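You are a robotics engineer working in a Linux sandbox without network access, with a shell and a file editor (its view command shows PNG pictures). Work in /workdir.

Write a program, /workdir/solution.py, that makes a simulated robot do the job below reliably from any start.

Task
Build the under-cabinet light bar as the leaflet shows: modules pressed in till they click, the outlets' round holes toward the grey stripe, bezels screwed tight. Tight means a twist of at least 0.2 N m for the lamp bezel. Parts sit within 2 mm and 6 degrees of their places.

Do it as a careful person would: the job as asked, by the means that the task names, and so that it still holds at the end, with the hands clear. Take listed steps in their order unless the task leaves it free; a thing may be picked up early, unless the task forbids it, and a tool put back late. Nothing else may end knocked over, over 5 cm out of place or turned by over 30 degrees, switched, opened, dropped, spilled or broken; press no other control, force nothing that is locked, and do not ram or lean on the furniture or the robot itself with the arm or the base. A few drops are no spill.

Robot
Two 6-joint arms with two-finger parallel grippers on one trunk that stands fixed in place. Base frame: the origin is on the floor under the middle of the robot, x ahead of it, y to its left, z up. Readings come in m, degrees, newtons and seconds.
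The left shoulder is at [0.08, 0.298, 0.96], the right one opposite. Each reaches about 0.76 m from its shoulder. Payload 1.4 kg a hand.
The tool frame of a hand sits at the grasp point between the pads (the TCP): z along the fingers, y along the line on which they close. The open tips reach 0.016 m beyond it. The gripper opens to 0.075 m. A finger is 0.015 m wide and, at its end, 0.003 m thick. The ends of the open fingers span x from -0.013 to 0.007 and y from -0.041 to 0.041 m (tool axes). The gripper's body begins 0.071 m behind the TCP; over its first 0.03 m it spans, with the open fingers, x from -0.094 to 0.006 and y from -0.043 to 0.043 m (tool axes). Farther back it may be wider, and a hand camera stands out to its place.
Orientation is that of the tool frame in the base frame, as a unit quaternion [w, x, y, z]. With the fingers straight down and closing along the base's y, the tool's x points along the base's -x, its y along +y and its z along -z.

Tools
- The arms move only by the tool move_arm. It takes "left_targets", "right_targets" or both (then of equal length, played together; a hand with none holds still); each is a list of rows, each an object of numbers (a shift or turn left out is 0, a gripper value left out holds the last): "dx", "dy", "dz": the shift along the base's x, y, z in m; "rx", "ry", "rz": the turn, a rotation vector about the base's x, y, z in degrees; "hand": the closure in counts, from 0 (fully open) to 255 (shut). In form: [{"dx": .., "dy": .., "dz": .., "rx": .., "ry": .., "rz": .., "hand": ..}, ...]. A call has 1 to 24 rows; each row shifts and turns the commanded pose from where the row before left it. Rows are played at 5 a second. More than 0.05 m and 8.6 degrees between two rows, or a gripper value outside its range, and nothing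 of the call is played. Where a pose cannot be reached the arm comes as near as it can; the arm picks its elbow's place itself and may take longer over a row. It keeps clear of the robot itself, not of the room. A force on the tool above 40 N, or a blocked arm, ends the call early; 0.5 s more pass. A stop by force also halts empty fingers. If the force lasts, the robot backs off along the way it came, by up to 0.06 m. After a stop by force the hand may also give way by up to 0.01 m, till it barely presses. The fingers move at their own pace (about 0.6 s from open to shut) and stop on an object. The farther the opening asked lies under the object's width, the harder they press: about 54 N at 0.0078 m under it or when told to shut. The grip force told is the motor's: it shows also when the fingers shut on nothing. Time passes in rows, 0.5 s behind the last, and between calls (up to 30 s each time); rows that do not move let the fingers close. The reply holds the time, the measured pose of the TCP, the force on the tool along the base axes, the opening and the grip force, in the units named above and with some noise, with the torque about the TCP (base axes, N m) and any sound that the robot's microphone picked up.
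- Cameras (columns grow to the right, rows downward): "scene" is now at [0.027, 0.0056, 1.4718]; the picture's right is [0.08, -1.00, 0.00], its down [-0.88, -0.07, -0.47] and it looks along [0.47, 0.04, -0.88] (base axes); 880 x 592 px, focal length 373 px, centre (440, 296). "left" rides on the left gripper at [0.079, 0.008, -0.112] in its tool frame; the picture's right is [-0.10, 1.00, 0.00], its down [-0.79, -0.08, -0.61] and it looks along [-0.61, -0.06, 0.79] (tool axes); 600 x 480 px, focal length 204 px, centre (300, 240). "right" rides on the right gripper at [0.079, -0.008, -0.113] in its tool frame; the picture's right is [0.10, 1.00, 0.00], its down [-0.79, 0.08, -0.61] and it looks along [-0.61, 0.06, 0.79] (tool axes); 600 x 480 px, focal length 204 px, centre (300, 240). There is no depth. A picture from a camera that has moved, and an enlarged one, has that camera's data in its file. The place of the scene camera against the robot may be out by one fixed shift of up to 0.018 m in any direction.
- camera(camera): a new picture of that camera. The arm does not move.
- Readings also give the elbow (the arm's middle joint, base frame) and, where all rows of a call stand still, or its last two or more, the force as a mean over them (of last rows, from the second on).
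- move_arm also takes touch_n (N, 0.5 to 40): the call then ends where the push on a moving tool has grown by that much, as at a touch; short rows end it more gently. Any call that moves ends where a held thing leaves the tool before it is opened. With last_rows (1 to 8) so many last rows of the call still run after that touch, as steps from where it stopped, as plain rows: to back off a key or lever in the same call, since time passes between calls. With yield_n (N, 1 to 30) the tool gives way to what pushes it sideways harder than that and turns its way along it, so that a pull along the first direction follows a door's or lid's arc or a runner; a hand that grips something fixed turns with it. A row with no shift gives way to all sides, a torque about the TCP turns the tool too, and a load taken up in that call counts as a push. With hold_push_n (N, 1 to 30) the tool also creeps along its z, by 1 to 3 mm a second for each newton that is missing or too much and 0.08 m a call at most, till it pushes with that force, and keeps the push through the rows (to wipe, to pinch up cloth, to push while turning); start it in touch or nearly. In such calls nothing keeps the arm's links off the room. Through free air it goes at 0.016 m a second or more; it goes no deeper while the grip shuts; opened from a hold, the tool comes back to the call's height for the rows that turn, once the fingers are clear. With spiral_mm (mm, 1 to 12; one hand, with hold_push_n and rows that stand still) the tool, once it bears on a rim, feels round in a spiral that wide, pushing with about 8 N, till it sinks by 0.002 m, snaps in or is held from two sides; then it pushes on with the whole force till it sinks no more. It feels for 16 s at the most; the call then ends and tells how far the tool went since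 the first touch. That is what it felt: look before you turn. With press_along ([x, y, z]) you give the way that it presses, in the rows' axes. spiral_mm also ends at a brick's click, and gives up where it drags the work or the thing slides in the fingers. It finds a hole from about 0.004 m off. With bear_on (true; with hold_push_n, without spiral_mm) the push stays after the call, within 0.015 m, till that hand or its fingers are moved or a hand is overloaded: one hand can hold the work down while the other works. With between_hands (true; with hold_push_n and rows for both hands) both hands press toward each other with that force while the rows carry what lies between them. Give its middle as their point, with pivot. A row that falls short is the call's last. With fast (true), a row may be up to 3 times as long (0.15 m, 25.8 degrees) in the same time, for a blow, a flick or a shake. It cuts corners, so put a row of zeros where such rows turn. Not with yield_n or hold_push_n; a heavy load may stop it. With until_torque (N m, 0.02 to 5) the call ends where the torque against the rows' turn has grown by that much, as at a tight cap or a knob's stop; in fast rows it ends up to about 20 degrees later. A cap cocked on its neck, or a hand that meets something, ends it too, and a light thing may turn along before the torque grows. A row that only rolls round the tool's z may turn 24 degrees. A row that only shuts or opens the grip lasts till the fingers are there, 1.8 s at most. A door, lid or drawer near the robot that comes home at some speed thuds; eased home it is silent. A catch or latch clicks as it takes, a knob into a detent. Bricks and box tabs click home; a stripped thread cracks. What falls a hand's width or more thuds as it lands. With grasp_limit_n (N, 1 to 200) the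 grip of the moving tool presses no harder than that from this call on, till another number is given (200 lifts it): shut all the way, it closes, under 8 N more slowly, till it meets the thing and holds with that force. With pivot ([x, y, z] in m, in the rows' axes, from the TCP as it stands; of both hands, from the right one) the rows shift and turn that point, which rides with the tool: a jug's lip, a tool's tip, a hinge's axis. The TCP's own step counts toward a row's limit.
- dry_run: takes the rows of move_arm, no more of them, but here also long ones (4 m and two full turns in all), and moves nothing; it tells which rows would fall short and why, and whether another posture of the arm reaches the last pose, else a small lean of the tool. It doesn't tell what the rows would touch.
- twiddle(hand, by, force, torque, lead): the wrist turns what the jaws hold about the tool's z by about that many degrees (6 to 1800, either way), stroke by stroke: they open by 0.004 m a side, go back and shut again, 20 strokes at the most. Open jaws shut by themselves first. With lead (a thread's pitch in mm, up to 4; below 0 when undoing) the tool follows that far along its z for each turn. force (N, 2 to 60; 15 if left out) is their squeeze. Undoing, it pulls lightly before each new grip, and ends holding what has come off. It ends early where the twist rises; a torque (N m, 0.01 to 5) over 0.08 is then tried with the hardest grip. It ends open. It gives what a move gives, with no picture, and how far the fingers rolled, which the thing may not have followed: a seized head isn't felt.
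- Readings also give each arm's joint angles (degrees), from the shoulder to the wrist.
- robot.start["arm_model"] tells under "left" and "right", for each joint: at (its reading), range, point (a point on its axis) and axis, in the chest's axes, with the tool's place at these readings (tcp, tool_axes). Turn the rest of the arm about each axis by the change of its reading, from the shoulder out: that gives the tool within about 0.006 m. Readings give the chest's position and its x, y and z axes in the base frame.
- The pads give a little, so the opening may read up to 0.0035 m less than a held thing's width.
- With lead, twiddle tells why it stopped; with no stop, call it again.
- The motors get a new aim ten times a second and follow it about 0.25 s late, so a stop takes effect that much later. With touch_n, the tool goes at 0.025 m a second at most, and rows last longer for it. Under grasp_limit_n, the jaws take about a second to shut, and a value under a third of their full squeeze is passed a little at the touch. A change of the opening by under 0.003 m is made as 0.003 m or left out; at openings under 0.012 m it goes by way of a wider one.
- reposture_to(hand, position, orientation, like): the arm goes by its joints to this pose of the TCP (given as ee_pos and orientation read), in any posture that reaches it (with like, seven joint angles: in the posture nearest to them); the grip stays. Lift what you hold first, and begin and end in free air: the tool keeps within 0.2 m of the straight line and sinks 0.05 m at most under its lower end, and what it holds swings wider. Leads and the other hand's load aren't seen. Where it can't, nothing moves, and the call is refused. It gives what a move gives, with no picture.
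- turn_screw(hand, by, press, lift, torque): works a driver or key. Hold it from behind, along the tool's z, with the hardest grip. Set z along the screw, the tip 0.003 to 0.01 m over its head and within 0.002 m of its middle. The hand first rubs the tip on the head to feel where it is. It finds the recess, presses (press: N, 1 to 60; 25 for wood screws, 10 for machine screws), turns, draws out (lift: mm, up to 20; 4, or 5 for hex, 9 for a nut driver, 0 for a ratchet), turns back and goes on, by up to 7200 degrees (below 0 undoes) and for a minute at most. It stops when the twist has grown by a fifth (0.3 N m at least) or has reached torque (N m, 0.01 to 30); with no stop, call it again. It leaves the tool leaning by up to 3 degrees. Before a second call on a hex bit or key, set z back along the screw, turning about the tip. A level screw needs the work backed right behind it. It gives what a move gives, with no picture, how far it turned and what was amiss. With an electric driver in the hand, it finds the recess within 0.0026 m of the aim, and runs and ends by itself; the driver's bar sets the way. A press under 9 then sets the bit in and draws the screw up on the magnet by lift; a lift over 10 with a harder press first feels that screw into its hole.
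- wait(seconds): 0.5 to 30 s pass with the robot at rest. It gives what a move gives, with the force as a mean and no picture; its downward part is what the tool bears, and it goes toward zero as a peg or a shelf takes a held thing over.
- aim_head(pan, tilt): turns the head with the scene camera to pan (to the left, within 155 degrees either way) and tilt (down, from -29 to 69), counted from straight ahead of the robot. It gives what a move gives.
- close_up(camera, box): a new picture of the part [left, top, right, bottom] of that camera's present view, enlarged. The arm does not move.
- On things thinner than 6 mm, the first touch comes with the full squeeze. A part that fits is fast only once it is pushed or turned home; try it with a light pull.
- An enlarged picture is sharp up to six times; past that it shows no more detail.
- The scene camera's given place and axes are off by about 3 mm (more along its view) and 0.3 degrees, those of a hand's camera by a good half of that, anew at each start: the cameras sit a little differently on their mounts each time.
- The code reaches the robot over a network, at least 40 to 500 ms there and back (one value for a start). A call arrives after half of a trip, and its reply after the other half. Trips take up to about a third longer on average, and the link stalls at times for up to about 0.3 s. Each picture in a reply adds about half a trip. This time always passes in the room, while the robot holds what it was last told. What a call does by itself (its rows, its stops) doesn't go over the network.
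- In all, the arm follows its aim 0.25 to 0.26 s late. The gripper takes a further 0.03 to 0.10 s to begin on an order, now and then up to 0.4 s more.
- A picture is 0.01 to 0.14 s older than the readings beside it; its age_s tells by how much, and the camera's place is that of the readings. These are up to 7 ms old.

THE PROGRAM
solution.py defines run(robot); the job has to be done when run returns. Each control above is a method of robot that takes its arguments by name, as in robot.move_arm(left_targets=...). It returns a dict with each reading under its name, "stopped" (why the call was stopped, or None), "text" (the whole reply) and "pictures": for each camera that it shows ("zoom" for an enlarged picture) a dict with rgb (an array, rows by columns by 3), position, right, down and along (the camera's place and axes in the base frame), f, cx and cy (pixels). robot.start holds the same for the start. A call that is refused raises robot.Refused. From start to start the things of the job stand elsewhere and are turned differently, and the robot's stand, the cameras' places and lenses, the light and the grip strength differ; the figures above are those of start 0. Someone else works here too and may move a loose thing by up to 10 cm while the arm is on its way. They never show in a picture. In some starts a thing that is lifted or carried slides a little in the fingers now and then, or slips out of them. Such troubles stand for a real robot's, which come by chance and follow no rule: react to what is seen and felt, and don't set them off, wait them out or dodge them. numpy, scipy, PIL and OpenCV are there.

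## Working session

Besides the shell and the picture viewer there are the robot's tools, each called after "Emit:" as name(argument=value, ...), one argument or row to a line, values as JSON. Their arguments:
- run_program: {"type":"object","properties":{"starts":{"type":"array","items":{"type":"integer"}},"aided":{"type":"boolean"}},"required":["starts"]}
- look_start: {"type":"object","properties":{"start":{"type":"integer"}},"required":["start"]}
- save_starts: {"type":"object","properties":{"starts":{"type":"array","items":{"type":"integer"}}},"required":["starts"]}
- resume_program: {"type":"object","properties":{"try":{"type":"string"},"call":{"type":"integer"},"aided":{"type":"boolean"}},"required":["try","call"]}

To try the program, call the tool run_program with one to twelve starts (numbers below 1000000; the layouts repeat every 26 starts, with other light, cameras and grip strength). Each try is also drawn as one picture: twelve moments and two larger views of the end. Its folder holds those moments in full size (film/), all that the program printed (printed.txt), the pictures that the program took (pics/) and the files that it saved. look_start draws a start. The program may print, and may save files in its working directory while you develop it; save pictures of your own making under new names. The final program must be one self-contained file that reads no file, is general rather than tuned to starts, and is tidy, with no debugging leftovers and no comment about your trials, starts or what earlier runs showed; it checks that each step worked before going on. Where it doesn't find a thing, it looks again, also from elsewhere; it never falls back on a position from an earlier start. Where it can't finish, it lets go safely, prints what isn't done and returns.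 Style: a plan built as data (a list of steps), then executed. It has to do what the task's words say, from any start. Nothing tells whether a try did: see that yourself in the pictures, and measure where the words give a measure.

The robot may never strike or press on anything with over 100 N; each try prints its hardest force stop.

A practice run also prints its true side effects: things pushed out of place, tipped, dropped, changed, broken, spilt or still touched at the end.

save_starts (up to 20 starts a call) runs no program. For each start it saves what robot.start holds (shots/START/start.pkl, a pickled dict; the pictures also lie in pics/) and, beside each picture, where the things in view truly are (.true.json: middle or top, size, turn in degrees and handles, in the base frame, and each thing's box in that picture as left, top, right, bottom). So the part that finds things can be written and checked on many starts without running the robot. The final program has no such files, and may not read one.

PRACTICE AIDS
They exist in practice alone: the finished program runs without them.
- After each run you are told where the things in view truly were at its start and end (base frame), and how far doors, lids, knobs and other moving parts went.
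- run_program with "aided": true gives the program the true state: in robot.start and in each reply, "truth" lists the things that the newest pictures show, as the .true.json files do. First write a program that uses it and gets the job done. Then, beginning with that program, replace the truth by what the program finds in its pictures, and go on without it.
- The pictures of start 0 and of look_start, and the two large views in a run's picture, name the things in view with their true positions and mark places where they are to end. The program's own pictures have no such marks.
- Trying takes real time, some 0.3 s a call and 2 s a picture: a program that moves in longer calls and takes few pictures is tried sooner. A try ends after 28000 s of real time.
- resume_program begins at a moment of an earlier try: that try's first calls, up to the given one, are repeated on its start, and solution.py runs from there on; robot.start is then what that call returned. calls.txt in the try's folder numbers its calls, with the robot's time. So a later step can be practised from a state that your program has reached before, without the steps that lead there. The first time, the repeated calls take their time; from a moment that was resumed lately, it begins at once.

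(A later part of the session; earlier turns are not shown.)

```bash
cd /workdir; cat src/e_arm.py dev/exp.py dev/dbg.py dev/load.py
```

```text
# ---------------------------------------------------------------- arms

FRICTION = np.array([0.36, 1.4, 0.7, 0.68, 0.66, 0.58])
STIFFNESS = np.array([80, 80, 80, 10, 10, 10]) * DEG
PARK_JOINTS = {"left": np.array([55.0, 10, 90, 75, 0, 0]), "right": np.array([-55.0, 10, 90, 75, 0, 0])}
OPEN = 75 * MM


def read_pose(reply, side):
    w, x, y, z = reply[side + "_orientation"]
    return frame(reply[side + "_ee_pos"], Rotation.from_quat([x, y, z, w]).as_matrix())


def counts(gap):
    return float(np.clip(255 * (1 - gap / OPEN), 0, 255))


class Arm:
    """Moves one arm to true poses, leading each joint by its friction."""

    def __init__(self, robot, tracker, side):
        self.robot, self.tracker, self.side = robot, tracker, side
        self.q = joints(side, read_pose(robot.start, side))
        self.aim, self.lag = self.q.copy(), np.zeros(6)
        self.friction, self.doubt = FRICTION.copy(), np.full(6, 0.5)
        self.reply, self.gap = robot.start, robot.start[side + "_finger_gap"]
        model, eye = robot.start["arm_model"][side], Picture(side, robot.start["pictures"][side])
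        chest = frame(robot.start["chest position"], np.array(robot.start["chest axes"]).T)
        u, _, vt = np.linalg.svd(np.array(model["tool_axes"]).T)
        tracker.mounts[side] = inverse(chest @ frame(model["tcp"], u @ vt)) @ eye.read

    def pose(self):
        return self.tracker.tool(self.side, self.q, self.lag)

    def wanted(self, pose, lag=None):
        """The joint readings at which the tool truly has this pose."""
        true = joints(self.side, pose)
        return true - self.tracker.offsets(self.side, true, self.lag if lag is None else lag)

    def note(self, reply):
        q = joints(self.side, read_pose(reply, self.side))
        travel = q - self.q
        self.tracker.arm_moved(self.side, np.maximum(abs(travel) - 0.1, 0))
        self.q, self.reply, self.gap = q, reply, reply[self.side + "_finger_gap"]

    def line(self, pose, start=None, step=25 * MM):
        """Joint readings along a straight way."""
        start = self.pose() if start is None else start
        shift, spin = pose[:3, 3] - start[:3, 3], rotvec(pose[:3, :3] @ start[:3, :3].T)
        n = max(1, math.ceil(norm(shift) / step), math.ceil(norm(spin) / (5 * DEG)))
        return [self.wanted(frame(start[:3, 3] + shift * k / n, rot(spin * k / n) @ start[:3, :3]))
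                for k in range(1, n + 1)]

    def sweep(self, goal, start=None):
        """Joint readings along a way on which all joints turn evenly."""
        start = self.q if start is None else start
        for n in itertools.count(1):
            path = [start + (goal - start) * k / n for k in range(n + 1)]
            if all(self._steps(a, b) <= 1 for a, b in zip(path, path[1:])):
                return path[1:]

    def _steps(self, a, b):
        a, b = forward(self.side, a), forward(self.side, b)
        return max(norm(b[:3, 3] - a[:3, 3]) / 0.045, norm(rotvec(b[:3, :3] @ a[:3, :3].T)) / (8 * DEG))

    def strain(self, q, point, force, torque=(0, 0, 0)):
        """How far the soft joints' aim must lie beyond them for a point of the tool to push so."""
        return jacobian(self.side, q, point).T @ np.r_[force, torque] / STIFFNESS

    def rows(self, path, strains=None):
        """Rows for a way of joint readings; the commanded pose is taken to follow them."""
        rows, last = [], self.q
        for k, q in enumerate(path):
            moving = np.clip(abs(q - last) / 0.15, 0, 1)
            self.lag = self.lag + moving * (np.sign(q - last) - self.lag)
            aim = q + self.lag * self.friction + (0 if strains is None else strains[k])
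            aim[2] = max(aim[2], 3.0)
            rows += self.rows_to(aim)
            last = q
        return rows

    def rows_to(self, aim):
        rows = []
        for q in self.sweep(aim, self.aim):
            a, b = forward(self.side, self.aim), forward(self.side, q)
            values = np.r_[b[:3, 3] - a[:3, 3], rotvec(b[:3, :3] @ a[:3, :3].T) / DEG]
            rows.append(dict(zip(("dx", "dy", "dz", "rx", "ry", "rz"), map(float, values))))
            self.aim = q
        return rows

    def play(self, rows, **options):
        for first in range(0, len(rows), 24):
            self.note(self.robot.move_arm(**{self.side + "_targets": rows[first:first + 24]}, **options))
            if self.reply["stopped"]:
                self.aim, self.doubt = self.q.copy(), np.full(6, 2.0)
                break
        return self.reply

    def follow(self, path, rest=2, free=True, **options):
        before = path[-4] if len(path) > 3 else self.q
        self.play(self.rows(path) + [{}] * rest, **options)
        if free and rest and not self.reply["stopped"]:
            self.learn(path[-1], path[-1] - before)
        return self.reply

    def learn(self, goal, travel):
        """Where the joints come to rest in free air tells of their aim and their friction."""
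        sure = (abs(travel) > 0.6) & (travel * self.lag > 0)
        error = sure * np.clip(self.q - goal, -2, 2)
        self.doubt += 0.01
        gain = sure * self.doubt / (self.doubt + 0.15)
        self.aim = self.aim + gain * error
        self.doubt *= 1 - gain
        self.friction = np.clip(self.friction - 0.12 * (1 - gain) * self.lag * error, 0.4 * FRICTION, 2 * FRICTION)

    def go(self, pose, step=25 * MM, **options):
        return self.follow(self.line(pose, step=step), **options)

    def grip(self, gap, **options):
        return self.play([{"hand": counts(gap)}], **options)

    def picture(self, around=None, radius=None):
        """The hand camera's whole view, or an enlarged one round a point in the camera's axes."""
        if around is None:
            data = self.robot.camera(camera=self.side)["pictures"][self.side]
        else:
            data = enlarge(self.robot, self.side, around, radius)
        picture = Picture(self.side, data)
        q = joints(self.side, picture.read @ inverse(self.tracker.mounts[self.side]))
        picture.hand = (q, self.lag.copy(), self.gap)
        return picture


def enlarge(robot, camera, point, radius):
    whole = robot.start["pictures"][camera]
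    size = np.array(np.shape(whole["rgb"])[1::-1])
    middle = np.array([whole["cx"], whole["cy"]]) + whole["f"] * point[:2] / point[2]
    half = size / size[1] * np.clip(whole["f"] * radius / point[2], size[1] / 12, size[1] / 2.2)
    middle = np.clip(middle, half + 0.01, size - half - 0.01)
    return robot.close_up(camera=camera, box=[float(v) for v in np.r_[middle - half, middle + half]])["pictures"]["zoom"]


def move_both(left, right, left_path, right_path, rest=2):
    rows = [left.rows(left_path), right.rows(right_path)]
    count = max(map(len, rows)) + rest
    rows = [own + [{}] * (count - len(own)) for own in rows]
    for first in range(0, count, 24):
        reply = left.robot.move_arm(left_targets=rows[0][first:first + 24], right_targets=rows[1][first:first + 24])
        left.note(reply)
        right.note(reply)
import sys; sys.path.insert(0, '/workdir/dev'); import fit0
TIP = np.array([7, 0, 15.5]) * MM
VIEWS = [(0.45, 0.16, 0.88, -10, 15), (0.56, 0.16, 0.88, -20, 38), (0.50, 0.18, 0.87, 40, 15), (0.47, 0.20, 0.87, -85, 20), (0.36, 0.17, 0.87, -30, 25), (0.46, 0.16, 0.86, -20, 0)]
HIGH = dict(lamp=20.7, reflector=11, lens=12, bezel=39, outlet=32, usb=32, switch=35, cover=30)
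class Exp:
    def __init__(self, robot):
        self.robot = robot; self.tracker = Tracker(); self.arms = {s: Arm(robot, self.tracker, s) for s in SIDES}
    def begin(self):
        L, R = self.arms.values(); tr = self.tracker
        self.robot.aim_head(pan=4, tilt=56)
        move_both(L, R, L.sweep(PARK_JOINTS['left']), R.sweep(PARK_JOINTS['right']))
        r = self.robot.camera(camera='scene'); sc = r['pictures']['scene']; self.truth = r.get('truth')
        tr.state[BAR_STATE] = fit0.find_housing({k: np.array(v) for k, v in sc.items()}) * [1000, 1000, 1]
        tr.fit([Picture('scene', sc)], 'bar')
        for k, (x, y, z, head, tilt) in enumerate(VIEWS):
            move_both(L, R, *[A.sweep(A.wanted(frame((x, y * s, z), attitude(head * s, tilt)))) for A, s in ((L, 1), (R, -1))], rest=3)
            for A in (L, R):
                p = A.picture(); q = tr.fit([p], 'bar', 25 if k < 3 else 8, np.arange(-6, 7, 2) if k < 2 else (0,)); print('%.2f' % q, end=' ')
        print(tr.state[BAR_STATE])
        move_both(L, R, L.sweep(PARK_JOINTS['left']), R.sweep(PARK_JOINTS['right']))
    def look(self, A, tag, radius=0.04, span=6, bar=True, whole=True):
        tr = self.tracker; pics = [A.picture()] if whole else []
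        probe = Picture.__new__(Picture); probe.camera = A.side; probe.hand = (A.q, A.lag, A.gap)
        pics.append(A.picture(apply(tr.seen(probe, 'part'), [0, 0, 0.008]), radius))
        spans = {'bar': 0, 'part': span} if bar else {'part': span}
        q = {'bar': tr.fit(pics, 'bar', 8 * whole)} if bar else {}; q['part'] = tr.fit(pics[-1:], 'part', span, least=0.4); dump(tr, pics, spans, tag)
        pickle.dump([(p.camera, p.rgb, p.f, p.centre, p.read, p.hand, tr.seen(p, 'part'), tr.seen(p, 'bar'), tr.seen(p, 'hand')) for p in pics], open('fits/%03d_%s.pkl' % (_count[0], tag), 'wb'))
        print('  look', tag, {k: round(float(v), 2) for k, v in q.items()}, 'part', tr.state[PART_STATE], 'bar', tr.state[BAR_STATE])
        return q
    def travel(self, A, pose, high=0.86):
        here = A.pose(); path = A.line(raised(here, high - here[2, 3])) if here[2, 3] < high - 0.01 else [A.q]
        top = raised(pose, max(0, high - pose[2, 3]))
        path += A.sweep(A.wanted(top), path[-1]) + A.line(pose, top, 15 * MM)
        A.follow(path, rest=3)
    def pick(self, A, kind, x, y, yaw, head, tilt, height, force=200, opening=None):
        tr = self.tracker; R = attitude(head, tilt)
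        def grasp():
            c = tr.part()[:3, 3]; h = head
            if kind in ('outlet', 'usb', 'switch', 'cover'): h = head + wrap(yaw_of(tr.part()) - head, 90)
            R = attitude(h, tilt)
            return frame(np.r_[c[:2], TABLE_Z] + turn(2, h) @ [(-7 + min(tilt, 30) / 8) * MM, 0, height * MM] - R @ TIP, R)
        tr.follow(SHAPES[kind], upright(x, y, TABLE_Z, yaw), [6, 6, 0.1, 0, 0, 5])
        width = dict(cover=16, outlet=35, usb=35, switch=35, bezel=56).get(kind, 39)
        A.grip(min(OPEN, (opening or width + 16) * MM))
        self.travel(A, raised(grasp(), (HIGH[kind] - height + 20) * MM))
        self.look(A, kind + '_hover', span=15, radius=0.055 if kind == 'cover' else 0.04)
        A.go(raised(grasp(), (HIGH[kind] - height + 5) * MM), step=8 * MM)
        print('  err', (A.pose()[:3, 3] - raised(grasp(), (HIGH[kind] - height + 5) * MM)[:3, 3]) * 1000)
        A.go(grasp(), step=5 * MM, rest=3); say(A, 'down')
        self.look(A, kind + '_down', span=3, whole=False, bar=False)
        for k in range(3):
            e = (A.pose()[:3, 3] - grasp()[:3, 3]) * 1000; print('  err', e)
            if abs(e[2]) < 1.2 and norm(e[:2]) < 3: break
            A.go(grasp())
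        A.play([{'hand': 255}] + [{}] * 2, grasp_limit_n=force); say(A, 'shut')
        held = inverse(A.pose()) @ tr.part(); held[1, 3] = 0
        tr.follow(SHAPES[kind], held, [1.5, 1.5, 1.5, 1.5, 1.5, 1.5], A.side)
        A.go(raised(A.pose(), 0.04), step=12 * MM); say(A, 'lifted')
        self.look(A, kind + '_held', span=4, whole=False, bar=False, radius=0.05 if kind == 'cover' else 0.032)
    def target(self, A, place, head=None, up=0.0):
        """tool pose that puts the held part at place (bar frame)"""
        tr = self.tracker; goal = raised(tr.bar() @ place, up * MM); T = goal @ inverse(tr.part())
        if head is not None:
            y = T[:3, 1]; h = math.atan2(-y[0], y[1]) / DEG
            T = goal @ frame(rotation=turn(2, head - h)) @ inverse(tr.part())
        return T
    def miss(self, A, place):
        tr = self.tracker
        return rel(inverse(tr.bar() @ place) @ A.pose() @ tr.part())
    def release(self, A, by=8, up=0.04):
        A.follow([A.q], rest=0) if False else None
        A.play(A.rows_to(A.q + np.clip(A.aim - A.q, -0.5 * A.friction, 0.5 * A.friction)) + [{}])
        A.play([{'hand': counts(min(OPEN, A.gap + (by + 1.5) * MM))}]); say(A, 'open')
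        tr = self.tracker; tr.follow(tr.shape, A.pose() @ tr.part(), [1.5] * 6)
        A.go(raised(A.pose(), up), step=8 * MM)
    def profile(self, A, name):
        B = self.arms['right' if A.side == 'left' else 'left']; s = 1 if A.side == 'left' else -1; tr = self.tracker
        tilt = math.acos(-tr.part()[2, 2]) / DEG
        if tilt > 90: tilt = 180 - tilt
        A.follow(A.sweep(A.wanted(frame((0.46, 0.06 * s, 0.93), attitude(0, tilt)))))
        B.play([{'hand': 0}]); B.follow(B.sweep(B.wanted(frame((0.40, -0.05 * s, 0.91), attitude(70 * s, 53)))), rest=4)
        out = []
        for dz in (0, 0.10):
            if dz: A.go(raised(A.pose(), dz), rest=3)
            probe = Picture.__new__(Picture); probe.camera = B.side; probe.hand = (B.q, B.lag, B.gap)
            C = inverse(tr.camera(probe)) @ A.pose() @ tr.part()
            p = B.picture(apply(C, [0, 0, 0.012]), 0.02); cv2.imwrite('prof_%s_%d.png' % (name, dz * 100), p.rgb[:, :, ::-1])
            out.append((p.rgb, p.f, p.centre, C))
        pickle.dump(out, open('prof_%s.pkl' % name, 'wb'))
        B.follow(B.sweep(PARK_JOINTS[B.side]))
    def over(self, A, place, head, up, span=2):
        self.travel(A, self.target(A, place, head, up + 13), high=0.88); self.look(A, 'over', span=span, radius=0.05); print('miss', self.miss(A, place))
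        A.go(self.target(A, place, head, up), step=4 * MM, rest=3); print('miss', self.miss(A, place))
    def bear(self, A, goal, forces, rest=2):
        """goal: tool pose; forces: list of base-frame forces at the part's underside"""
        q = A.wanted(goal); p = self.tracker.part()[:3, 3]; rows = []
        for f in forces:
            rows += A.rows_to(q + A.lag * A.friction + A.strain(q, p, f[:3], f[3:] if len(f) > 3 else (0, 0, 0)))
        A.play(rows + [{}] * rest)
    def lean_in(self, A, place, head, entry, lead, reach, off=(0, 0), lean=7, back=3, side=(2.2, 3, 3.8, 4.6), down=4, sink=5, deep=5):
        """lead: horizontal direction (bar frame) of the side that goes in first; reach: distance of that edge from the middle (mm)"""
        tr = self.tracker; lead = tr.bar()[:3, :3] @ unit(np.r_[lead, 0.0]); o = np.r_[off, 0] * MM
        def pose(lean, along, height):
            T = self.target(A, place, head, entry); pivot = (T @ tr.part())[:3, 3] + lead * reach * MM
            R = rot(np.cross((0, 0, 1), lead) * lean * DEG * np.sign(reach))
            return shifted(frame(pivot + R @ (T[:3, 3] - pivot), R @ T[:3, :3]), lead * along * MM + (0, 0, height * MM) + o)
        (self.travel(A, pose(lean, -back, 14), high=0.88) if norm(A.pose()[:3, 3] - pose(lean, -back, 14)[:3, 3]) > 0.04 else A.go(pose(lean, -back, 14), step=6 * MM)); tr.loosen(BAR_STATE, (1.5, 1.5, 0.3)); self.look(A, 'lean', span=0, radius=0.05); print('  bar', tr.state[BAR_STATE])
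        A.go(pose(lean, -back, 4), step=3 * MM, rest=3)
        show = lambda tag: print('  %-8s' % tag, self.miss(A, place), A.reply['left_ft_force' if A.side == 'left' else 'right_ft_force'], A.reply['stopped'] or '')
        show('above')
        def run(keys, tag, rest=1):
            rows = []
            for p, f in keys:
                q = A.wanted(p); A.lag[1] = 1
                rows += A.rows_to(q + A.lag * A.friction * (1, 1, 1, 0, 0, 0) + A.strain(q, tr.part()[:3, 3], f))
            A.play(rows + [{}] * rest); show(tag)
        A.go(pose(lean, -back, -2), step=2 * MM, rest=0, free=False)
        run([(pose(lean, -back, -2), (0, 0, -down * k)) for k in (0.3, 0.6, 1)], 'dipped')
        push = 0
        for push in side:
            run([(pose(lean, 0, -2), lead * push + (0, 0, -down))], 'slid', 1)
            if self.miss(A, place)[2] < entry - deep: push = 0; break
        run([(pose(lean * (1 - k), 0, -2), lead * push + (0, 0, -down)) for k in (0.33, 0.67, 1)], 'straight')
        run([(pose(0, 0, -2 - (sink - 2) * k), lead * push * (1 - k) + (0, 0, -down)) for k in (0.5, 1)], 'sunk', 2)
    def press(self, A, place, head, forces):
        A.lag[:] = 0, 1, 0, 0, 0, 0; g = self.target(A, place, head, 0)
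        for f in forces:
            self.bear(A, g, [(0, 0, -f + 2), (0, 0, -f)]); say(A, 'push%d' % f); print('     ', self.miss(A, place))
            if 'heard' in A.reply['text'] or A.reply['stopped']: break
        self.bear(A, g, [(0, 0, -f / 2), (0, 0, 0)]); self.tracker.loosen(BAR_STATE, (1.5, 1.5, 0.3))
    def done(self, A, place, name):
        tr = self.tracker; self.look(A, name + '_home', span=0, radius=0.05); print(self.miss(A, place))
        self.release(A); self.look(A, name + '_set', span=3, radius=0.05); print('set', rel(inverse(tr.bar() @ place) @ tr.part()))
        tr.mounted.append((tr.shape, place)); ckpt(self, name + '_set')
"""development helpers, exec'd after the sources"""
import pickle, os, time, glob
np.set_printoptions(suppress=True, linewidth=200, precision=1)
def overlay(tr, picture, whats, up=1.5):
    im = cv2.resize(picture.rgb[:, :, ::-1], None, fx=up, fy=up, interpolation=cv2.INTER_CUBIC)
    for what in whats:
        e = tr.edges(picture, what)
        for u, v in picture.project(e[:, :3]) * up - 0.5:
            cv2.circle(im, (int(u * 16), int(v * 16)), 14, (255, 0, 255) if what == 'part' else (0, 160, 0), -1, cv2.LINE_AA, 4)
    return im
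_count = [0]
def dump(tr, pictures, whats, tag):
    _count[0] += 1
    os.makedirs('fits', exist_ok=True)
    cv2.imwrite('fits/%03d_%s.jpg' % (_count[0], tag), np.hstack([overlay(tr, p, whats, 720 / p.size[1]) for p in pictures]), [1, 85])
def say(A, tag=''):
    r, s = A.reply, A.side
    extra = [l for l in r['text'].split('\n') if not l.startswith(('left_', 'right_', 'chest', 'head', 'time_s', 'left joints', 'right joints', 'truth'))]
    print('%-8s t%.0f' % (tag, r['time_s']), 'p', (A.pose()[:3, 3] * 1000).round(1), 'aim-q', (A.aim - A.q).round(1), 'F', np.round(r.get(s + '_mean force', r[s + '_ft_force']), 0), 'T', r[s + '_ft_torque'], 'g%.1f' % (1000 * A.gap), *[e[:300] for e in extra])
def rel(T):
    return np.r_[T[:3, 3] * 1000, rotvec(T[:3, :3]) / DEG].round(1)
class Counted:
    def __init__(self, robot, n=0): self.__dict__.update(robot=robot, n=n)
    def __getattr__(self, k):
        v = getattr(self.robot, k)
        if not callable(v) or k == 'Refused': return v
        def call(**a):
            self.__dict__['n'] += 1
            return v(**a)
        return call
def ckpt(cell, name):
    r = cell.robot; cell.robot = None
    for a in cell.arms.values(): a.robot = None; a.reply = {k: v for k, v in a.reply.items() if k != 'pictures'}
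    start = r.start
    pickle.dump((cell.__dict__, {s: a.__dict__ for s, a in cell.arms.items()}, start), open('ck_%s.pkl' % name, 'wb')) if False else None
    state = dict(n=r.n, start=start, tracker=dict(cell.tracker.__dict__), arms={s: {k: v for k, v in a.__dict__.items() if k not in ('robot', 'tracker')} for s, a in cell.arms.items()},
                 cell={k: v for k, v in cell.__dict__.items() if k not in ('robot', 'tracker', 'arms')})
    import io
    class P(pickle.Pickler):
        def persistent_id(self, o):
            if isinstance(o, Shape):
                for k, s in SHAPES.items():
                    if s is o: return ('shape', k)
            if type(o).__name__ in ('Part', 'Place', 'Grasp'): return ('obj', type(o).__name__, id(o), o.__dict__)
    with open('ck_%s.pkl' % name, 'wb') as f: P(f).dump(state)
    cell.robot = r
    for a in cell.arms.values(): a.robot = r
    print('CKPT', name, 'call', r.n)
def restore(robot, path, Cell):
    memo = {}
    class U(pickle.Unpickler):
        def persistent_load(self, p):
            if p[0] == 'shape': return SHAPES[p[1]]
            if p[2] not in memo: memo[p[2]] = object.__new__(globals()[p[1]]); memo[p[2]].__dict__.update(p[3])
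            return memo[p[2]]
    state = U(open(path, 'rb')).load()
    r = Counted(robot, state['n']); r.__dict__['start'] = state['start']
    cell = Cell(r); cell.__dict__.update(state['cell']); cell.tracker.__dict__.update(state['tracker'])
    for s, a in cell.arms.items(): a.__dict__.update(state['arms'][s])
    return cell
def truth(robot, *names, camera='scene'):
    for t in robot.camera(camera=camera).get('truth', []):
        if any(n in t['name'] for n in names): print('   T', t['name'], t['centre'], t['size'], t['yaw'], t['tilt'], t['foot_top_z'], {k: v for k, v in t.items() if k not in ('name', 'centre', 'size', 'yaw', 'tilt', 'foot_top_z', 'box')})
def quiet():
    """keeps the tool's reply short: the log goes to out.txt"""
    import sys
    sys.stdout = open('out.txt', 'w', buffering=1)
import glob as _g
for _f in sorted(_g.glob('/workdir/src/[a-z]_*.py')) + ['/workdir/dev/dbg.py']:
    exec(compile(open(_f).read(), _f, 'exec'))
```

```bash
cd /workdir; cat src/f_survey.py src/g_planner.py
```

```text
# ---------------------------------------------------------------- the table seen from the head

AREA_X, AREA_Y = (0.16, 0.86), (-0.60, 0.60)
MAP_SCALE = 1400
OUTLINES = [("lens", 10.05, 180, ("lamp", "reflector", "lens")), ("bezel", 39, 180, ("bezel",)),
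            ("outlet", 32.05, 7.5, ("outlet",)), ("cover", 29.9, 5, ("cover",))]
LEAST_MATCH = {"lamp": 0.55, "reflector": 0.38, "lens": 0.65, "bezel": 0.47, "outlet": 0.42, "cover": 0.45}
HALF_TURN = upright(0, 0, 0, 180)


class Part:
    """A loose part. An outlet's or a cover's yaw may be out by a half turn while it is not sure."""

    def __init__(self, kind, pose, facing=1.0):
        self.kind, self.pose, self.sure = kind, pose if facing >= 0 else pose @ HALF_TURN, abs(facing) > 0.3


def overhead(pictures, camera_pose):
    """The head's pictures joined into one that looks straight down from the same eye."""
    eye, axes = camera_pose[:3, 3], np.array([[0.0, -1, 0], [-1, 0, 0], [0, 0, -1]])
    f, centre = MAP_SCALE * (eye[2] - TABLE_Z), MAP_SCALE * np.array([AREA_Y[1] - eye[1], AREA_X[1] - eye[0]])
    size = tuple(int(MAP_SCALE * np.ptp(span)) for span in (AREA_Y, AREA_X))
    rgb = np.zeros((size[1], size[0], 3), np.uint8)

    def lens(focal, middle):
        return np.array([[focal, 0, middle[0] - 0.5], [0, focal, middle[1] - 0.5], [0, 0, 1]])

    for picture in pictures:
        warp = lens(picture.f, picture.centre) @ camera_pose[:3, :3].T @ axes @ np.linalg.inv(lens(f, centre))
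        cv2.warpPerspective(picture.rgb, warp, size, rgb, cv2.INTER_LINEAR | cv2.WARP_INVERSE_MAP,
                            cv2.BORDER_TRANSPARENT)
    return Picture("map", {"rgb": rgb, "f": f, "cx": centre[0], "cy": centre[1], "position": eye,
                           "right": axes[:, 0], "down": axes[:, 1], "along": axes[:, 2]})


def search_outline(view, samples, height, yaws, count):
    """The best upright poses anywhere on the table for level edges at one height."""
    field = cv2.resize(cv2.GaussianBlur(view.field(), (0, 0), 1.0), None, fx=0.5, fy=0.5,
                       interpolation=cv2.INTER_AREA)
    eye = view.read[:3, 3]
    scale = view.f / (eye[2] - height) / 2
    scores = []
    for yaw in yaws:
        points, tangents = ((samples[:, k:k + 3] @ turn(2, yaw).T)[:, 1::-1] * -1 for k in (0, 3))
        pixels = np.rint(points * scale).astype(int)
        half = abs(pixels).max(0)
        template = np.zeros((2 * half[1] + 1, 2 * half[0] + 1, 4), np.float32)
        code = edge_code(np.c_[tangents[:, 1], -tangents[:, 0]], samples[:, 9]) / len(samples)
        np.add.at(template, tuple((pixels + half).T[::-1]), code)
        padded = cv2.copyMakeBorder(field, half[1], half[1], half[0], half[0], cv2.BORDER_CONSTANT)
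        scores.append(cv2.matchTemplate(padded, template, cv2.TM_CCORR))
    scores = np.array(scores)
    best = scores.max(0)
    found = []
    for row, column in peaks(best, count, 15):
        y, x = eye[1::-1] - (np.array([column, row]) + 0.5 - view.centre / 2) / scale
        found.append((best[row, column], x, y, yaws[scores[:, row, column].argmax()]))
    return found


def find_bar(view):
    """Score, place and yaw of the housing."""
    yaw = search_outline(view, BAR.samples, BAR_Z, np.arange(-24, 25, 3), 1)[0][3]
    return search_outline(view, BAR.samples, BAR_Z, yaw + np.arange(-2, 2.1), 1)[0]


def match_shape(view, shape, x, y, yaws, span, blockers):
    """Score and pose of the best fit of a whole upright shape near a place."""
    back = inverse(view.read)
    steps = np.arange(-span, span + 0.1) * MM
    shifts = np.array([(a, b, 0) for a in steps for b in steps])
    best = (0.0, None)
    for yaw in yaws:
        pose = upright(x, y, TABLE_Z, yaw)
        edges = visible_edges(view, shape, back @ pose, blockers)
        if len(edges) > 40:
            scores = shift_scores(view, edges, shifts @ back[:3, :3].T)
            if scores.max() > best[0]:
                best = (float(scores.max()), shifted(pose, shifts[scores.argmax()]))
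    return best


def colours(picture, pose, points):
    """Colours at points (mm) of a thing whose pose is given in the camera's axes."""
    return picture.sample(picture.project(apply(pose, np.array(points, float) * MM))[None])[0]


def ring(radius, z):
    return [(radius * math.cos(a), radius * math.sin(a), z) for a in np.arange(12) * np.pi / 6]


def patch(x, y, z, count=5):
    return list(itertools.product(*(np.linspace(np.min(v), np.max(v), count if np.ptp(v) else 1) for v in (x, y, z))))


def tint(rgb, table):
    """Brightness, warmth and greenness of colours against the table's."""
    red, green, blue = np.moveaxis(np.log(np.asarray(rgb, np.float32) + 4) - np.log(table + 4), -1, 0)
    return (red + green + blue) / 3, red - blue, green - (red + blue) / 2


def colour_fits(kind, shade):
    """Whether a thing's colours, given by shade for points on it, suit this kind."""
    def grey(points, darkest):
        light, warmth, green = np.median(shade(points), 1)
        return light > darkest and warmth < -0.2 and abs(green) < 0.12

    if kind == "bezel":
        return np.median(shade(ring(8, 39))[0]) < np.median(shade(ring(21, 39))[0]) - 0.6
    if kind == "cover":
        return grey(patch((-35, 35), (-3, 3), 30), -0.8)
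    if kind == "outlet":
        return grey(patch((-17, 17), (-12, 12), 32, 2) + patch(0, (-14, 14), 32, 2), -1.2)
    z = 18 if kind == "lamp" else 12
    light, _, green = shade(patch((-9, 9), (-9, 9), z, 9))
    yellow = np.percentile(green, 92) - np.percentile(green, 10) > 0.1 and np.median(light) > 0
    even = np.ptp(np.percentile(np.r_[light, shade(ring(14, 11))[0]], (8, 92))) < 0.25 and np.median(light) > 0.1
    if kind == "lamp":
        return yellow and grey(ring(15, 15.6), -0.2)
    if kind == "lens":
        return even and not yellow and grey(ring(14, 11), 0.1)
    return not even and not yellow and np.median(shade(ring(17.8, 10.9))[1]) < -0.1


def module_kind(shade, eye):
    """Which module it is; eye is the camera's place in the module's axes."""
    if np.median(shade(patch((-9, 9), (-6, 6), 35))[2]) < -0.12:
        return "switch"
    if abs(eye[0]) > abs(eye[1]):
        side = patch(math.copysign(21, eye[0]), (-12, 12), 26.5)
    else:
        side = patch((-15, 15), math.copysign(17.5, eye[1]), 26.5)
    light = np.median(shade(side)[0]) + np.median(shade(patch((-17, 17), (-12, 12), 32, 2))[0])
    return "outlet" if light > 0.48 else "usb"


def facing(kind, picture, pose):
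    """Above 0 if an outlet's hole or a cover's slot is where its shape has it, below 0 if opposite."""
    if kind == "outlet":
        ahead, behind = (np.sort(colours(picture, pose, patch((6.5 * s, 10 * s), (-1.5, 1.5), 32)).mean(1))[12]
                         for s in (1, -1))
        return float((behind - ahead) / (max(ahead, behind) + 5))
    if kind == "cover":
        side = unit(inverse(pose)[:3, 3] - (0, 0, 15 * MM))[1]
        left, middle, right = (np.log(colours(picture, pose, patch(x, math.copysign(7.75, side), (4, 18))) + 6)
                               for x in ((-30, -17), (-8, 8), (17, 30)))
        contrast = np.median(abs(middle - (left + right) / 2).max(1))
        return float(-np.sign(side) * np.clip((contrast - 0.13) * 8, -1, 1) * np.clip(abs(side) * 6 - 0.8, 0, 1))
    return 1.0


def table_colour(view, bar):
    return np.median(colours(view, inverse(view.read) @ bar, patch((-300, -60), (-BAR_END, BAR_END), -33, 20)), 0)


def find_parts(view, bar):
    """Every upright part on the table, the clearest first."""
    back, table = inverse(view.read), table_colour(view, bar)
    blockers = [(BAR, back @ bar, 1 * MM)]
    found = []
    for outline, height, step, kinds in OUTLINES:
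        samples = SHAPES[outline].samples
        top = samples[(abs(samples[:, 2] - height * MM) < 0.2 * MM) & (samples[:, 5] == 0)]
        places = search_outline(view, top, TABLE_Z + height * MM, np.arange(0, 180, step), 30)
        for (score, x, y, yaw), kind in itertools.product(places, kinds):
            if score < 0.3 or (abs(apply(inverse(bar), (x, y, 0))[:2]) < (45 * MM, (BAR_END + 16) * MM)).all():
                continue
            yaws = [0] if kind in ROUND else yaw + step * np.array([-0.35, 0, 0.35])
            score, pose = match_shape(view, SHAPES[kind], x, y, yaws, 5 if kind == "lamp" else 3, blockers)

            def shade(points):
                return np.array(tint(colours(view, back @ pose, points), table))

            if score > LEAST_MATCH[kind] and colour_fits(kind, shade):
                name = module_kind(shade, inverse(back @ pose)[:3, 3]) if kind == "outlet" else kind
                if name == "usb" and abs(facing("outlet", view, back @ pose)) > 0.5:
                    name = "outlet"
                found.append((score, Part(name, pose, facing(name, view, back @ pose))))
    parts = []
    for _, part in sorted(found, key=lambda entry: -entry[0]):
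        if all(norm(part.pose[:2, 3] - other.pose[:2, 3]) > 33 * MM for other in parts):
            parts.append(part)
    return parts


def find_clutter(view, bar, parts):
    """Heights of the coloured things that lie on the table, over the overhead picture's pixels."""
    coloured = abs(tint(cv2.GaussianBlur(view.image, (0, 0), 2), table_colour(view, bar))[2]) > 0.1
    coloured[:, ndimage.binary_dilation(coloured.mean(0) > 0.5, iterations=8)] = False
    coloured = cv2.morphologyEx(coloured.astype(np.uint8), cv2.MORPH_OPEN, np.ones((5, 5), np.uint8))
    for part in parts:
        corners = view.project(apply(inverse(view.read) @ part.pose, np.vstack(SHAPES[part.kind].hulls)))
        outline = cv2.convexHull(corners.astype(np.int32))
        cv2.fillConvexPoly(coloured, outline, 0)
        cv2.polylines(coloured, [outline], True, 0, 24)
    return coloured * np.float32(0.016)


def find_leaflet(view, bar):
    """The pose of the leaflet's foot: the nearest long straight edge behind the housing."""
    level = LEAFLET.samples[:, 2] == 0
    lines = [line for line in search_outline(view, LEAFLET.samples[level], TABLE_Z, np.arange(-6, 6.1, 0.5), 60)
             if line[1] > bar[0, 3] + 0.1]
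    _, x, y, yaw = min((line for line in lines if line[0] > 0.75 * lines[0][0]), key=lambda line: line[1],
                       default=(0, AREA_X[1], 0, 0))
    foot, sides = upright(x, y, TABLE_Z, yaw), LEAFLET.samples[~level]
    seen = inverse(view.read) @ foot
    edges = np.c_[apply(seen, sides[:, :3]), sides[:, 3:6] @ seen[:3, :3].T, sides[:, [9, 11]]]
    steps = np.arange(-200, 200)[:, None] * MM
    return shifted(foot, steps[shift_scores(view, edges, steps * seen[:3, 1]).argmax()] * foot[:3, 1])
# ---------------------------------------------------------------- choosing grasps

GRID = 2 * MM
GRID_CORNER, GRID_SIZE = np.array([-0.1, -0.8]), (520, 800)
PLATFORM_X, PLATFORM_Z = 0.15, 0.905
TIP = np.array([7, 0, 15.5]) * MM
PINCH_HEIGHT = {"lamp": 9, "reflector": 3.5, "lens": 5, "bezel": 22, "outlet": 24, "usb": 24, "switch": 24,
                "cover": 20}
OPENING = {"lamp": 54, "reflector": 54, "lens": 54, "bezel": 72, "outlet": 56, "usb": 56, "switch": 56, "cover": 36}
SYMMETRY = {"lamp": 36, "reflector": 36, "lens": 36, "bezel": 36, "outlet": 1, "usb": 2, "switch": 2, "cover": 1}
TILTS = np.arange(-12, 61, 3.0)
LEAN = 7.0
NOWHERE, DETOUR = 1000.0, 7.0

Step = collections.namedtuple("Step", "name kind seat fit")
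Grasp = collections.namedtuple("Grasp", "cost side opening heading tilt bank")


def finger_points(gap):
    half = gap / MM / 2
    outline = [(7.2, 15.5, 2.8), (1, 15.5, 2.8), (-6, 15.5, 2.8), (7.4, 8, 4.3), (-11, 8, 4.3), (7.5, -2, 6),
               (-19, -2, 6), (7.6, -12, 8), (-26, -12, 8), (8, -26, 14), (-36, -26, 14), (8, -42, 21), (-48, -42, 21),
               (8.5, -60, 29), (-60, -60, 29)]
    return np.array([(x, side * (half + y), z) for side in (-1, 1) for x, z, thick in outline
                     for y in (0, thick)]) * MM


def body_points(side):
    """The gripper's body, the camera and its boom in the tool frame."""
    view, up = np.array([-0.61, 0, 0.79]), np.array([0.79, 0, 0.61])
    camera = np.array([79, 8 if side == "left" else -8, -112]) - 12 * view
    cube = [camera + a * view + b * up + (0, c, 0) for a, b, c in itertools.product((-13, 0, 13), repeat=3)]
    boom = np.linspace(camera + 6 * up, (0, 0, -150), 6)
    body = list(itertools.product((-94, -45, 9), (-48, -24, 0, 24, 48), (-71, -101)))
    return np.vstack([cube, boom, body]) * MM


def reach_cost(side, poses):
    q, spare = solve(side, poses[:, :3, :3], poses[:, :3, 3])
    slack = np.minimum(q - JOINT_LOW, JOINT_HIGH - q)[:, [0, 1, 3, 4, 5]].min(1)
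    return (NOWHERE * ((spare < 1 * MM) | (slack < 7)) + np.clip(1 - spare / 0.022, 0, 1) ** 2 * 4
            + np.clip(1 - slack / 25, 0, 1) * 2 + (q[:, 5] / 100) ** 2)


class Room:
    """The height of everything on the table, to keep the hands off it."""

    def __init__(self, clutter, things):
        x, y = GRID_CORNER[:, None, None] + GRID * np.indices(GRID_SIZE)
        pixels = np.dstack([AREA_Y[1] - y, AREA_X[1] - x]).astype(np.float32) * MAP_SCALE
        self.top = cv2.remap(clutter, pixels, None, cv2.INTER_NEAREST, borderMode=cv2.BORDER_REPLICATE)
        self.top += np.float32(TABLE_Z)
        self.top[x < PLATFORM_X] = PLATFORM_Z
        hulls = [apply(pose, hull) for shape, pose in things for hull in shape.hulls]
        for hull in sorted(hulls, key=lambda corners: corners[:, 2].max()):
            outline = cv2.convexHull(np.rint(16 * (hull[:, 1::-1] - GRID_CORNER[::-1]) / GRID).astype(np.int32))
            cv2.fillConvexPoly(self.top, outline, float(hull[:, 2].max()), shift=4)
        self._widened = {}

    def height(self, points, margin):
        """The greatest height within the margin (mm) round each point."""
        if margin not in self._widened:
            disc = cv2.getStructuringElement(cv2.MORPH_ELLIPSE, (2 * round(margin * MM / GRID) + 1,) * 2)
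            self._widened[margin] = cv2.dilate(self.top, disc)
        cells = np.clip(np.rint((points[..., :2] - GRID_CORNER) / GRID).astype(int), 0, np.array(GRID_SIZE) - 1)
        return self._widened[margin][cells[..., 0], cells[..., 1]]

    def headroom(self, poses, points, margin):
        """For each tool pose, how far the lowest of its points stays above things."""
        world = points @ poses[:, :3, :3].transpose(0, 2, 1) + poses[:, None, :3, 3]
        return (world[..., 2] - self.height(world, margin)).min(1)

    def cost(self, side, poses, gap):
        """How awkward tool poses are: by reach, joint limits and nearness to things."""
        cost = reach_cost(side, poses)
        within = cost < NOWHERE
        poses, fingers, body = poses[within], finger_points(gap), body_points(side)
        tight = self.headroom(poses, body, 6) / MM
        near = NOWHERE * ((tight < 2) | (self.headroom(poses, fingers, 0) < 1 * MM))
        near += np.clip(1 - tight / 15, 0, 1) * 4 + np.clip(1 - self.headroom(poses, body, 20) / 0.02, 0, 1) * 1.5
        for margin, price in ((2, 3), (4, 1), (8, 0.5)):
            near += price * (self.headroom(poses, fingers, margin) < 0)
        cost[within] += near
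        return cost

    def open_spots(self, bar, count):
        """Places before the housing with the most bare table round them."""
        room = ndimage.distance_transform_edt(self.top < TABLE_Z + 1 * MM) * GRID
        x, y = GRID_CORNER[:, None, None] + GRID * np.indices(GRID_SIZE)
        worth = np.minimum(room, 0.075) - 0.08 * np.hypot(x - 0.39, y)
        worth[(x < 0.27) | (x > bar[0, 3]) | (abs(y - bar[1, 3]) > 0.26) | (room < 0.036)] = -1
        spots = []
        while len(spots) < count and worth.max() > -1:
            best = np.unravel_index(worth.argmax(), worth.shape)
            spots.append((x[best], y[best], room[best]))
            worth[np.hypot(x - x[best], y - y[best]) < 0.035] = -1
        return spots


def outward(side, pose):
    """The level direction from an arm's base to a place."""
    return unit((pose[:3, 3] - ARM_BASE[side]) * (1, 1, 0))


def tipped(pivot, toward, angle):
    """The motion that tips things about a point so that their side in that direction goes down."""
    rotation = rot(np.cross((0, 0, 1), toward) * angle * DEG)
    return frame(pivot - rotation @ pivot, rotation)


def width_of(kind, heading):
    """A part's width between fingers whose heading is given in the part's axes."""
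    if kind in ROUND:
        return (56 if kind == "bezel" else 38.5) * MM
    if kind == "cover":
        return 15.5 * MM
    return (35 if abs(wrap(heading, 180)) < 45 else 42) * MM


def skew_of(kind, heading):
    """By how much the fingers are turned against a part's faces."""
    return 0 * heading if kind in ROUND else wrap(heading, 180 if kind == "cover" else 90)


def grasp_pose(kind, heading, tilt, bank=0.0):
    """The tool's pose in a part's axes."""
    rotation = attitude(heading, tilt, bank)
    short = 7 * np.clip(1 - tilt / 45, 0.1, 1)
    height = PINCH_HEIGHT[kind] + (0.3 * max(0, tilt - 35) if kind == "bezel" else 0)
    return frame(turn(2, heading) @ (-short * MM, 0, height * MM) - rotation @ TIP, rotation)


@functools.lru_cache(None)
def square_grasps(kind):
    """Headings, tilts and tool poses of the grasps that leave a part as it stands."""
    step = 10 if kind in ROUND else 180 if kind == "cover" else 90
    angles = np.array(list(itertools.product(np.arange(0.0, 360, step), TILTS)))
    return angles, np.array([grasp_pose(kind, *pair) for pair in angles])


@functools.lru_cache(None)
def skewed_grasps(kind):
    """Grasps that reach farther but twist or tilt the part, with what that costs."""
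    steepest = {"cover": 35, "reflector": 10, "lens": 10}.get(kind, 15)
    angles = np.array([(heading, tilt, bank) for heading in np.arange(0, 360, 7.5) for tilt in TILTS[TILTS > 15]
                       for bank in np.linspace(-steepest, steepest, 11) if abs(skew_of(kind, heading)) < 55])
    poses = np.array([grasp_pose(kind, *three) for three in angles])
    fingers = finger_points(OPENING[kind] * MM if kind in ROUND else OPEN)
    fingers = np.vstack([fingers, (fingers[:-2] + fingers[2:])[fingers[:-2, 1] * fingers[2:, 1] > 0] / 2])
    up = np.array([turn(2, heading) @ turn(0, bank)[:, 2] for heading, _, bank in angles])
    points = fingers @ poses[:, :3, :3].transpose(0, 2, 1) + poses[:, None, :3, 3]
    depth = np.max([SHAPES[kind].depth(points + back * MM * up[:, None]).max(1) for back in (0, 8, 16, 24)], 0)
    twist, tilt = (35, 14) if kind == "cover" else (22, 7)
    price = 1 + (skew_of(kind, angles[:, 0]) / twist) ** 2 + (angles[:, 2] / tilt) ** 2
    free = depth < -3 * MM
    return angles[free], poses[free], (price + np.clip(depth / MM + 6, 0, None))[free]


def mount_costs(room, side, step, bar, poses):
    """How awkward it is to fit a step's part with the tool at these poses in the part's axes."""
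    seat = raised(bar @ step.seat, 13 * MM if step.kind == "cover" else 0)
    width = 42 * MM if step.kind in MODULES else width_of(step.kind, 0)
    cost = room.cost(side, seat @ poses, width + (0 if step.kind in MODULES else 6 * MM))
    if step.kind == "lamp" or step.kind in MODULES:
        cost = np.maximum(cost, reach_cost(side, tipped(seat[:3, 3], outward(side, seat), LEAN) @ seat @ poses))
    tilt = np.arccos(-poses[:, 2, 2].clip(-1, 1)) / DEG
    return cost + ((tilt - 12) / 18) ** 2 + NOWHERE * (tilt > 46)


def direct_costs(room, step, bar):
    """For each arm and square grasp, the cost of fitting the part in the best of its equal turns."""
    _, poses = square_grasps(step.kind)
    folds = SYMMETRY[step.kind]
    return {side: np.tile(mount_costs(room, side, step, bar, poses).reshape(folds, -1).min(0), folds)
            for side in SIDES}


def choose_grasp(room, kind, pose, onward):
    """The best grasp of a part; onward gives what fitting it would cost from each square grasp."""
    angles, poses = square_grasps(kind)
    openings = [(OPENING[kind] * MM, 0), ((OPENING[kind] - 7) * MM, 2.5)]
    found, easiest = [], NOWHERE
    for side, (opening, narrow) in itertools.product(SIDES, openings):
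        cost = room.cost(side, pose @ poses, opening) + narrow
        easiest = min(easiest, cost.min())
        cost += np.minimum(onward[side], DETOUR + (angles[:, 1] / 30) ** 2)
        found.append(Grasp(cost.min(), side, opening, *angles[cost.argmin()], 0.0))
    if easiest > 4:
        angles, poses, price = skewed_grasps(kind)
        for side, (opening, narrow) in itertools.product(SIDES, openings if kind in ROUND else [(OPEN, 0)]):
            cost = room.cost(side, pose @ poses, opening) + narrow + price + DETOUR + (angles[:, 1] / 30) ** 2
            found.append(Grasp(cost.min(), side, opening, *angles[cost.argmin()]))
    return min(found)


def choose_spot(room, bar, side, kind, held, onward):
    """Where and how turned to set a held part down, so that it can be taken up and fitted."""
    _, poses = square_grasps(kind)
    usable = {arm: onward[arm] < NOWHERE for arm in SIDES}
    yaws = np.arange(0, 360, 10)
    best = (3 * NOWHERE, None)
    for x, y, free in room.open_spots(bar, 14):
        places = np.array([upright(x, y, TABLE_Z, yaw) for yaw in yaws])
        cost = room.cost(side, places @ inverse(held), OPENING[kind] * MM) * 1.0
        cost += np.clip((0.065 if kind == "cover" else 0.05) - free, 0, 1) * 150
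        corners = np.vstack(SHAPES[kind].hulls)
        cost += 2 * NOWHERE * (room.headroom(places, corners, 6) < -1 * MM)
        again = None
        for k in np.argsort(cost):
            if cost[k] >= best[0]:
                break
            if again is None or kind not in ROUND:
                again = min((room.cost(arm, places[k] @ poses[usable[arm]], OPENING[kind] * MM)
                             + onward[arm][usable[arm]]).min(initial=40) for arm in SIDES)
            if cost[k] + again < best[0]:
                best = (cost[k] + again, places[k])
    return best
```

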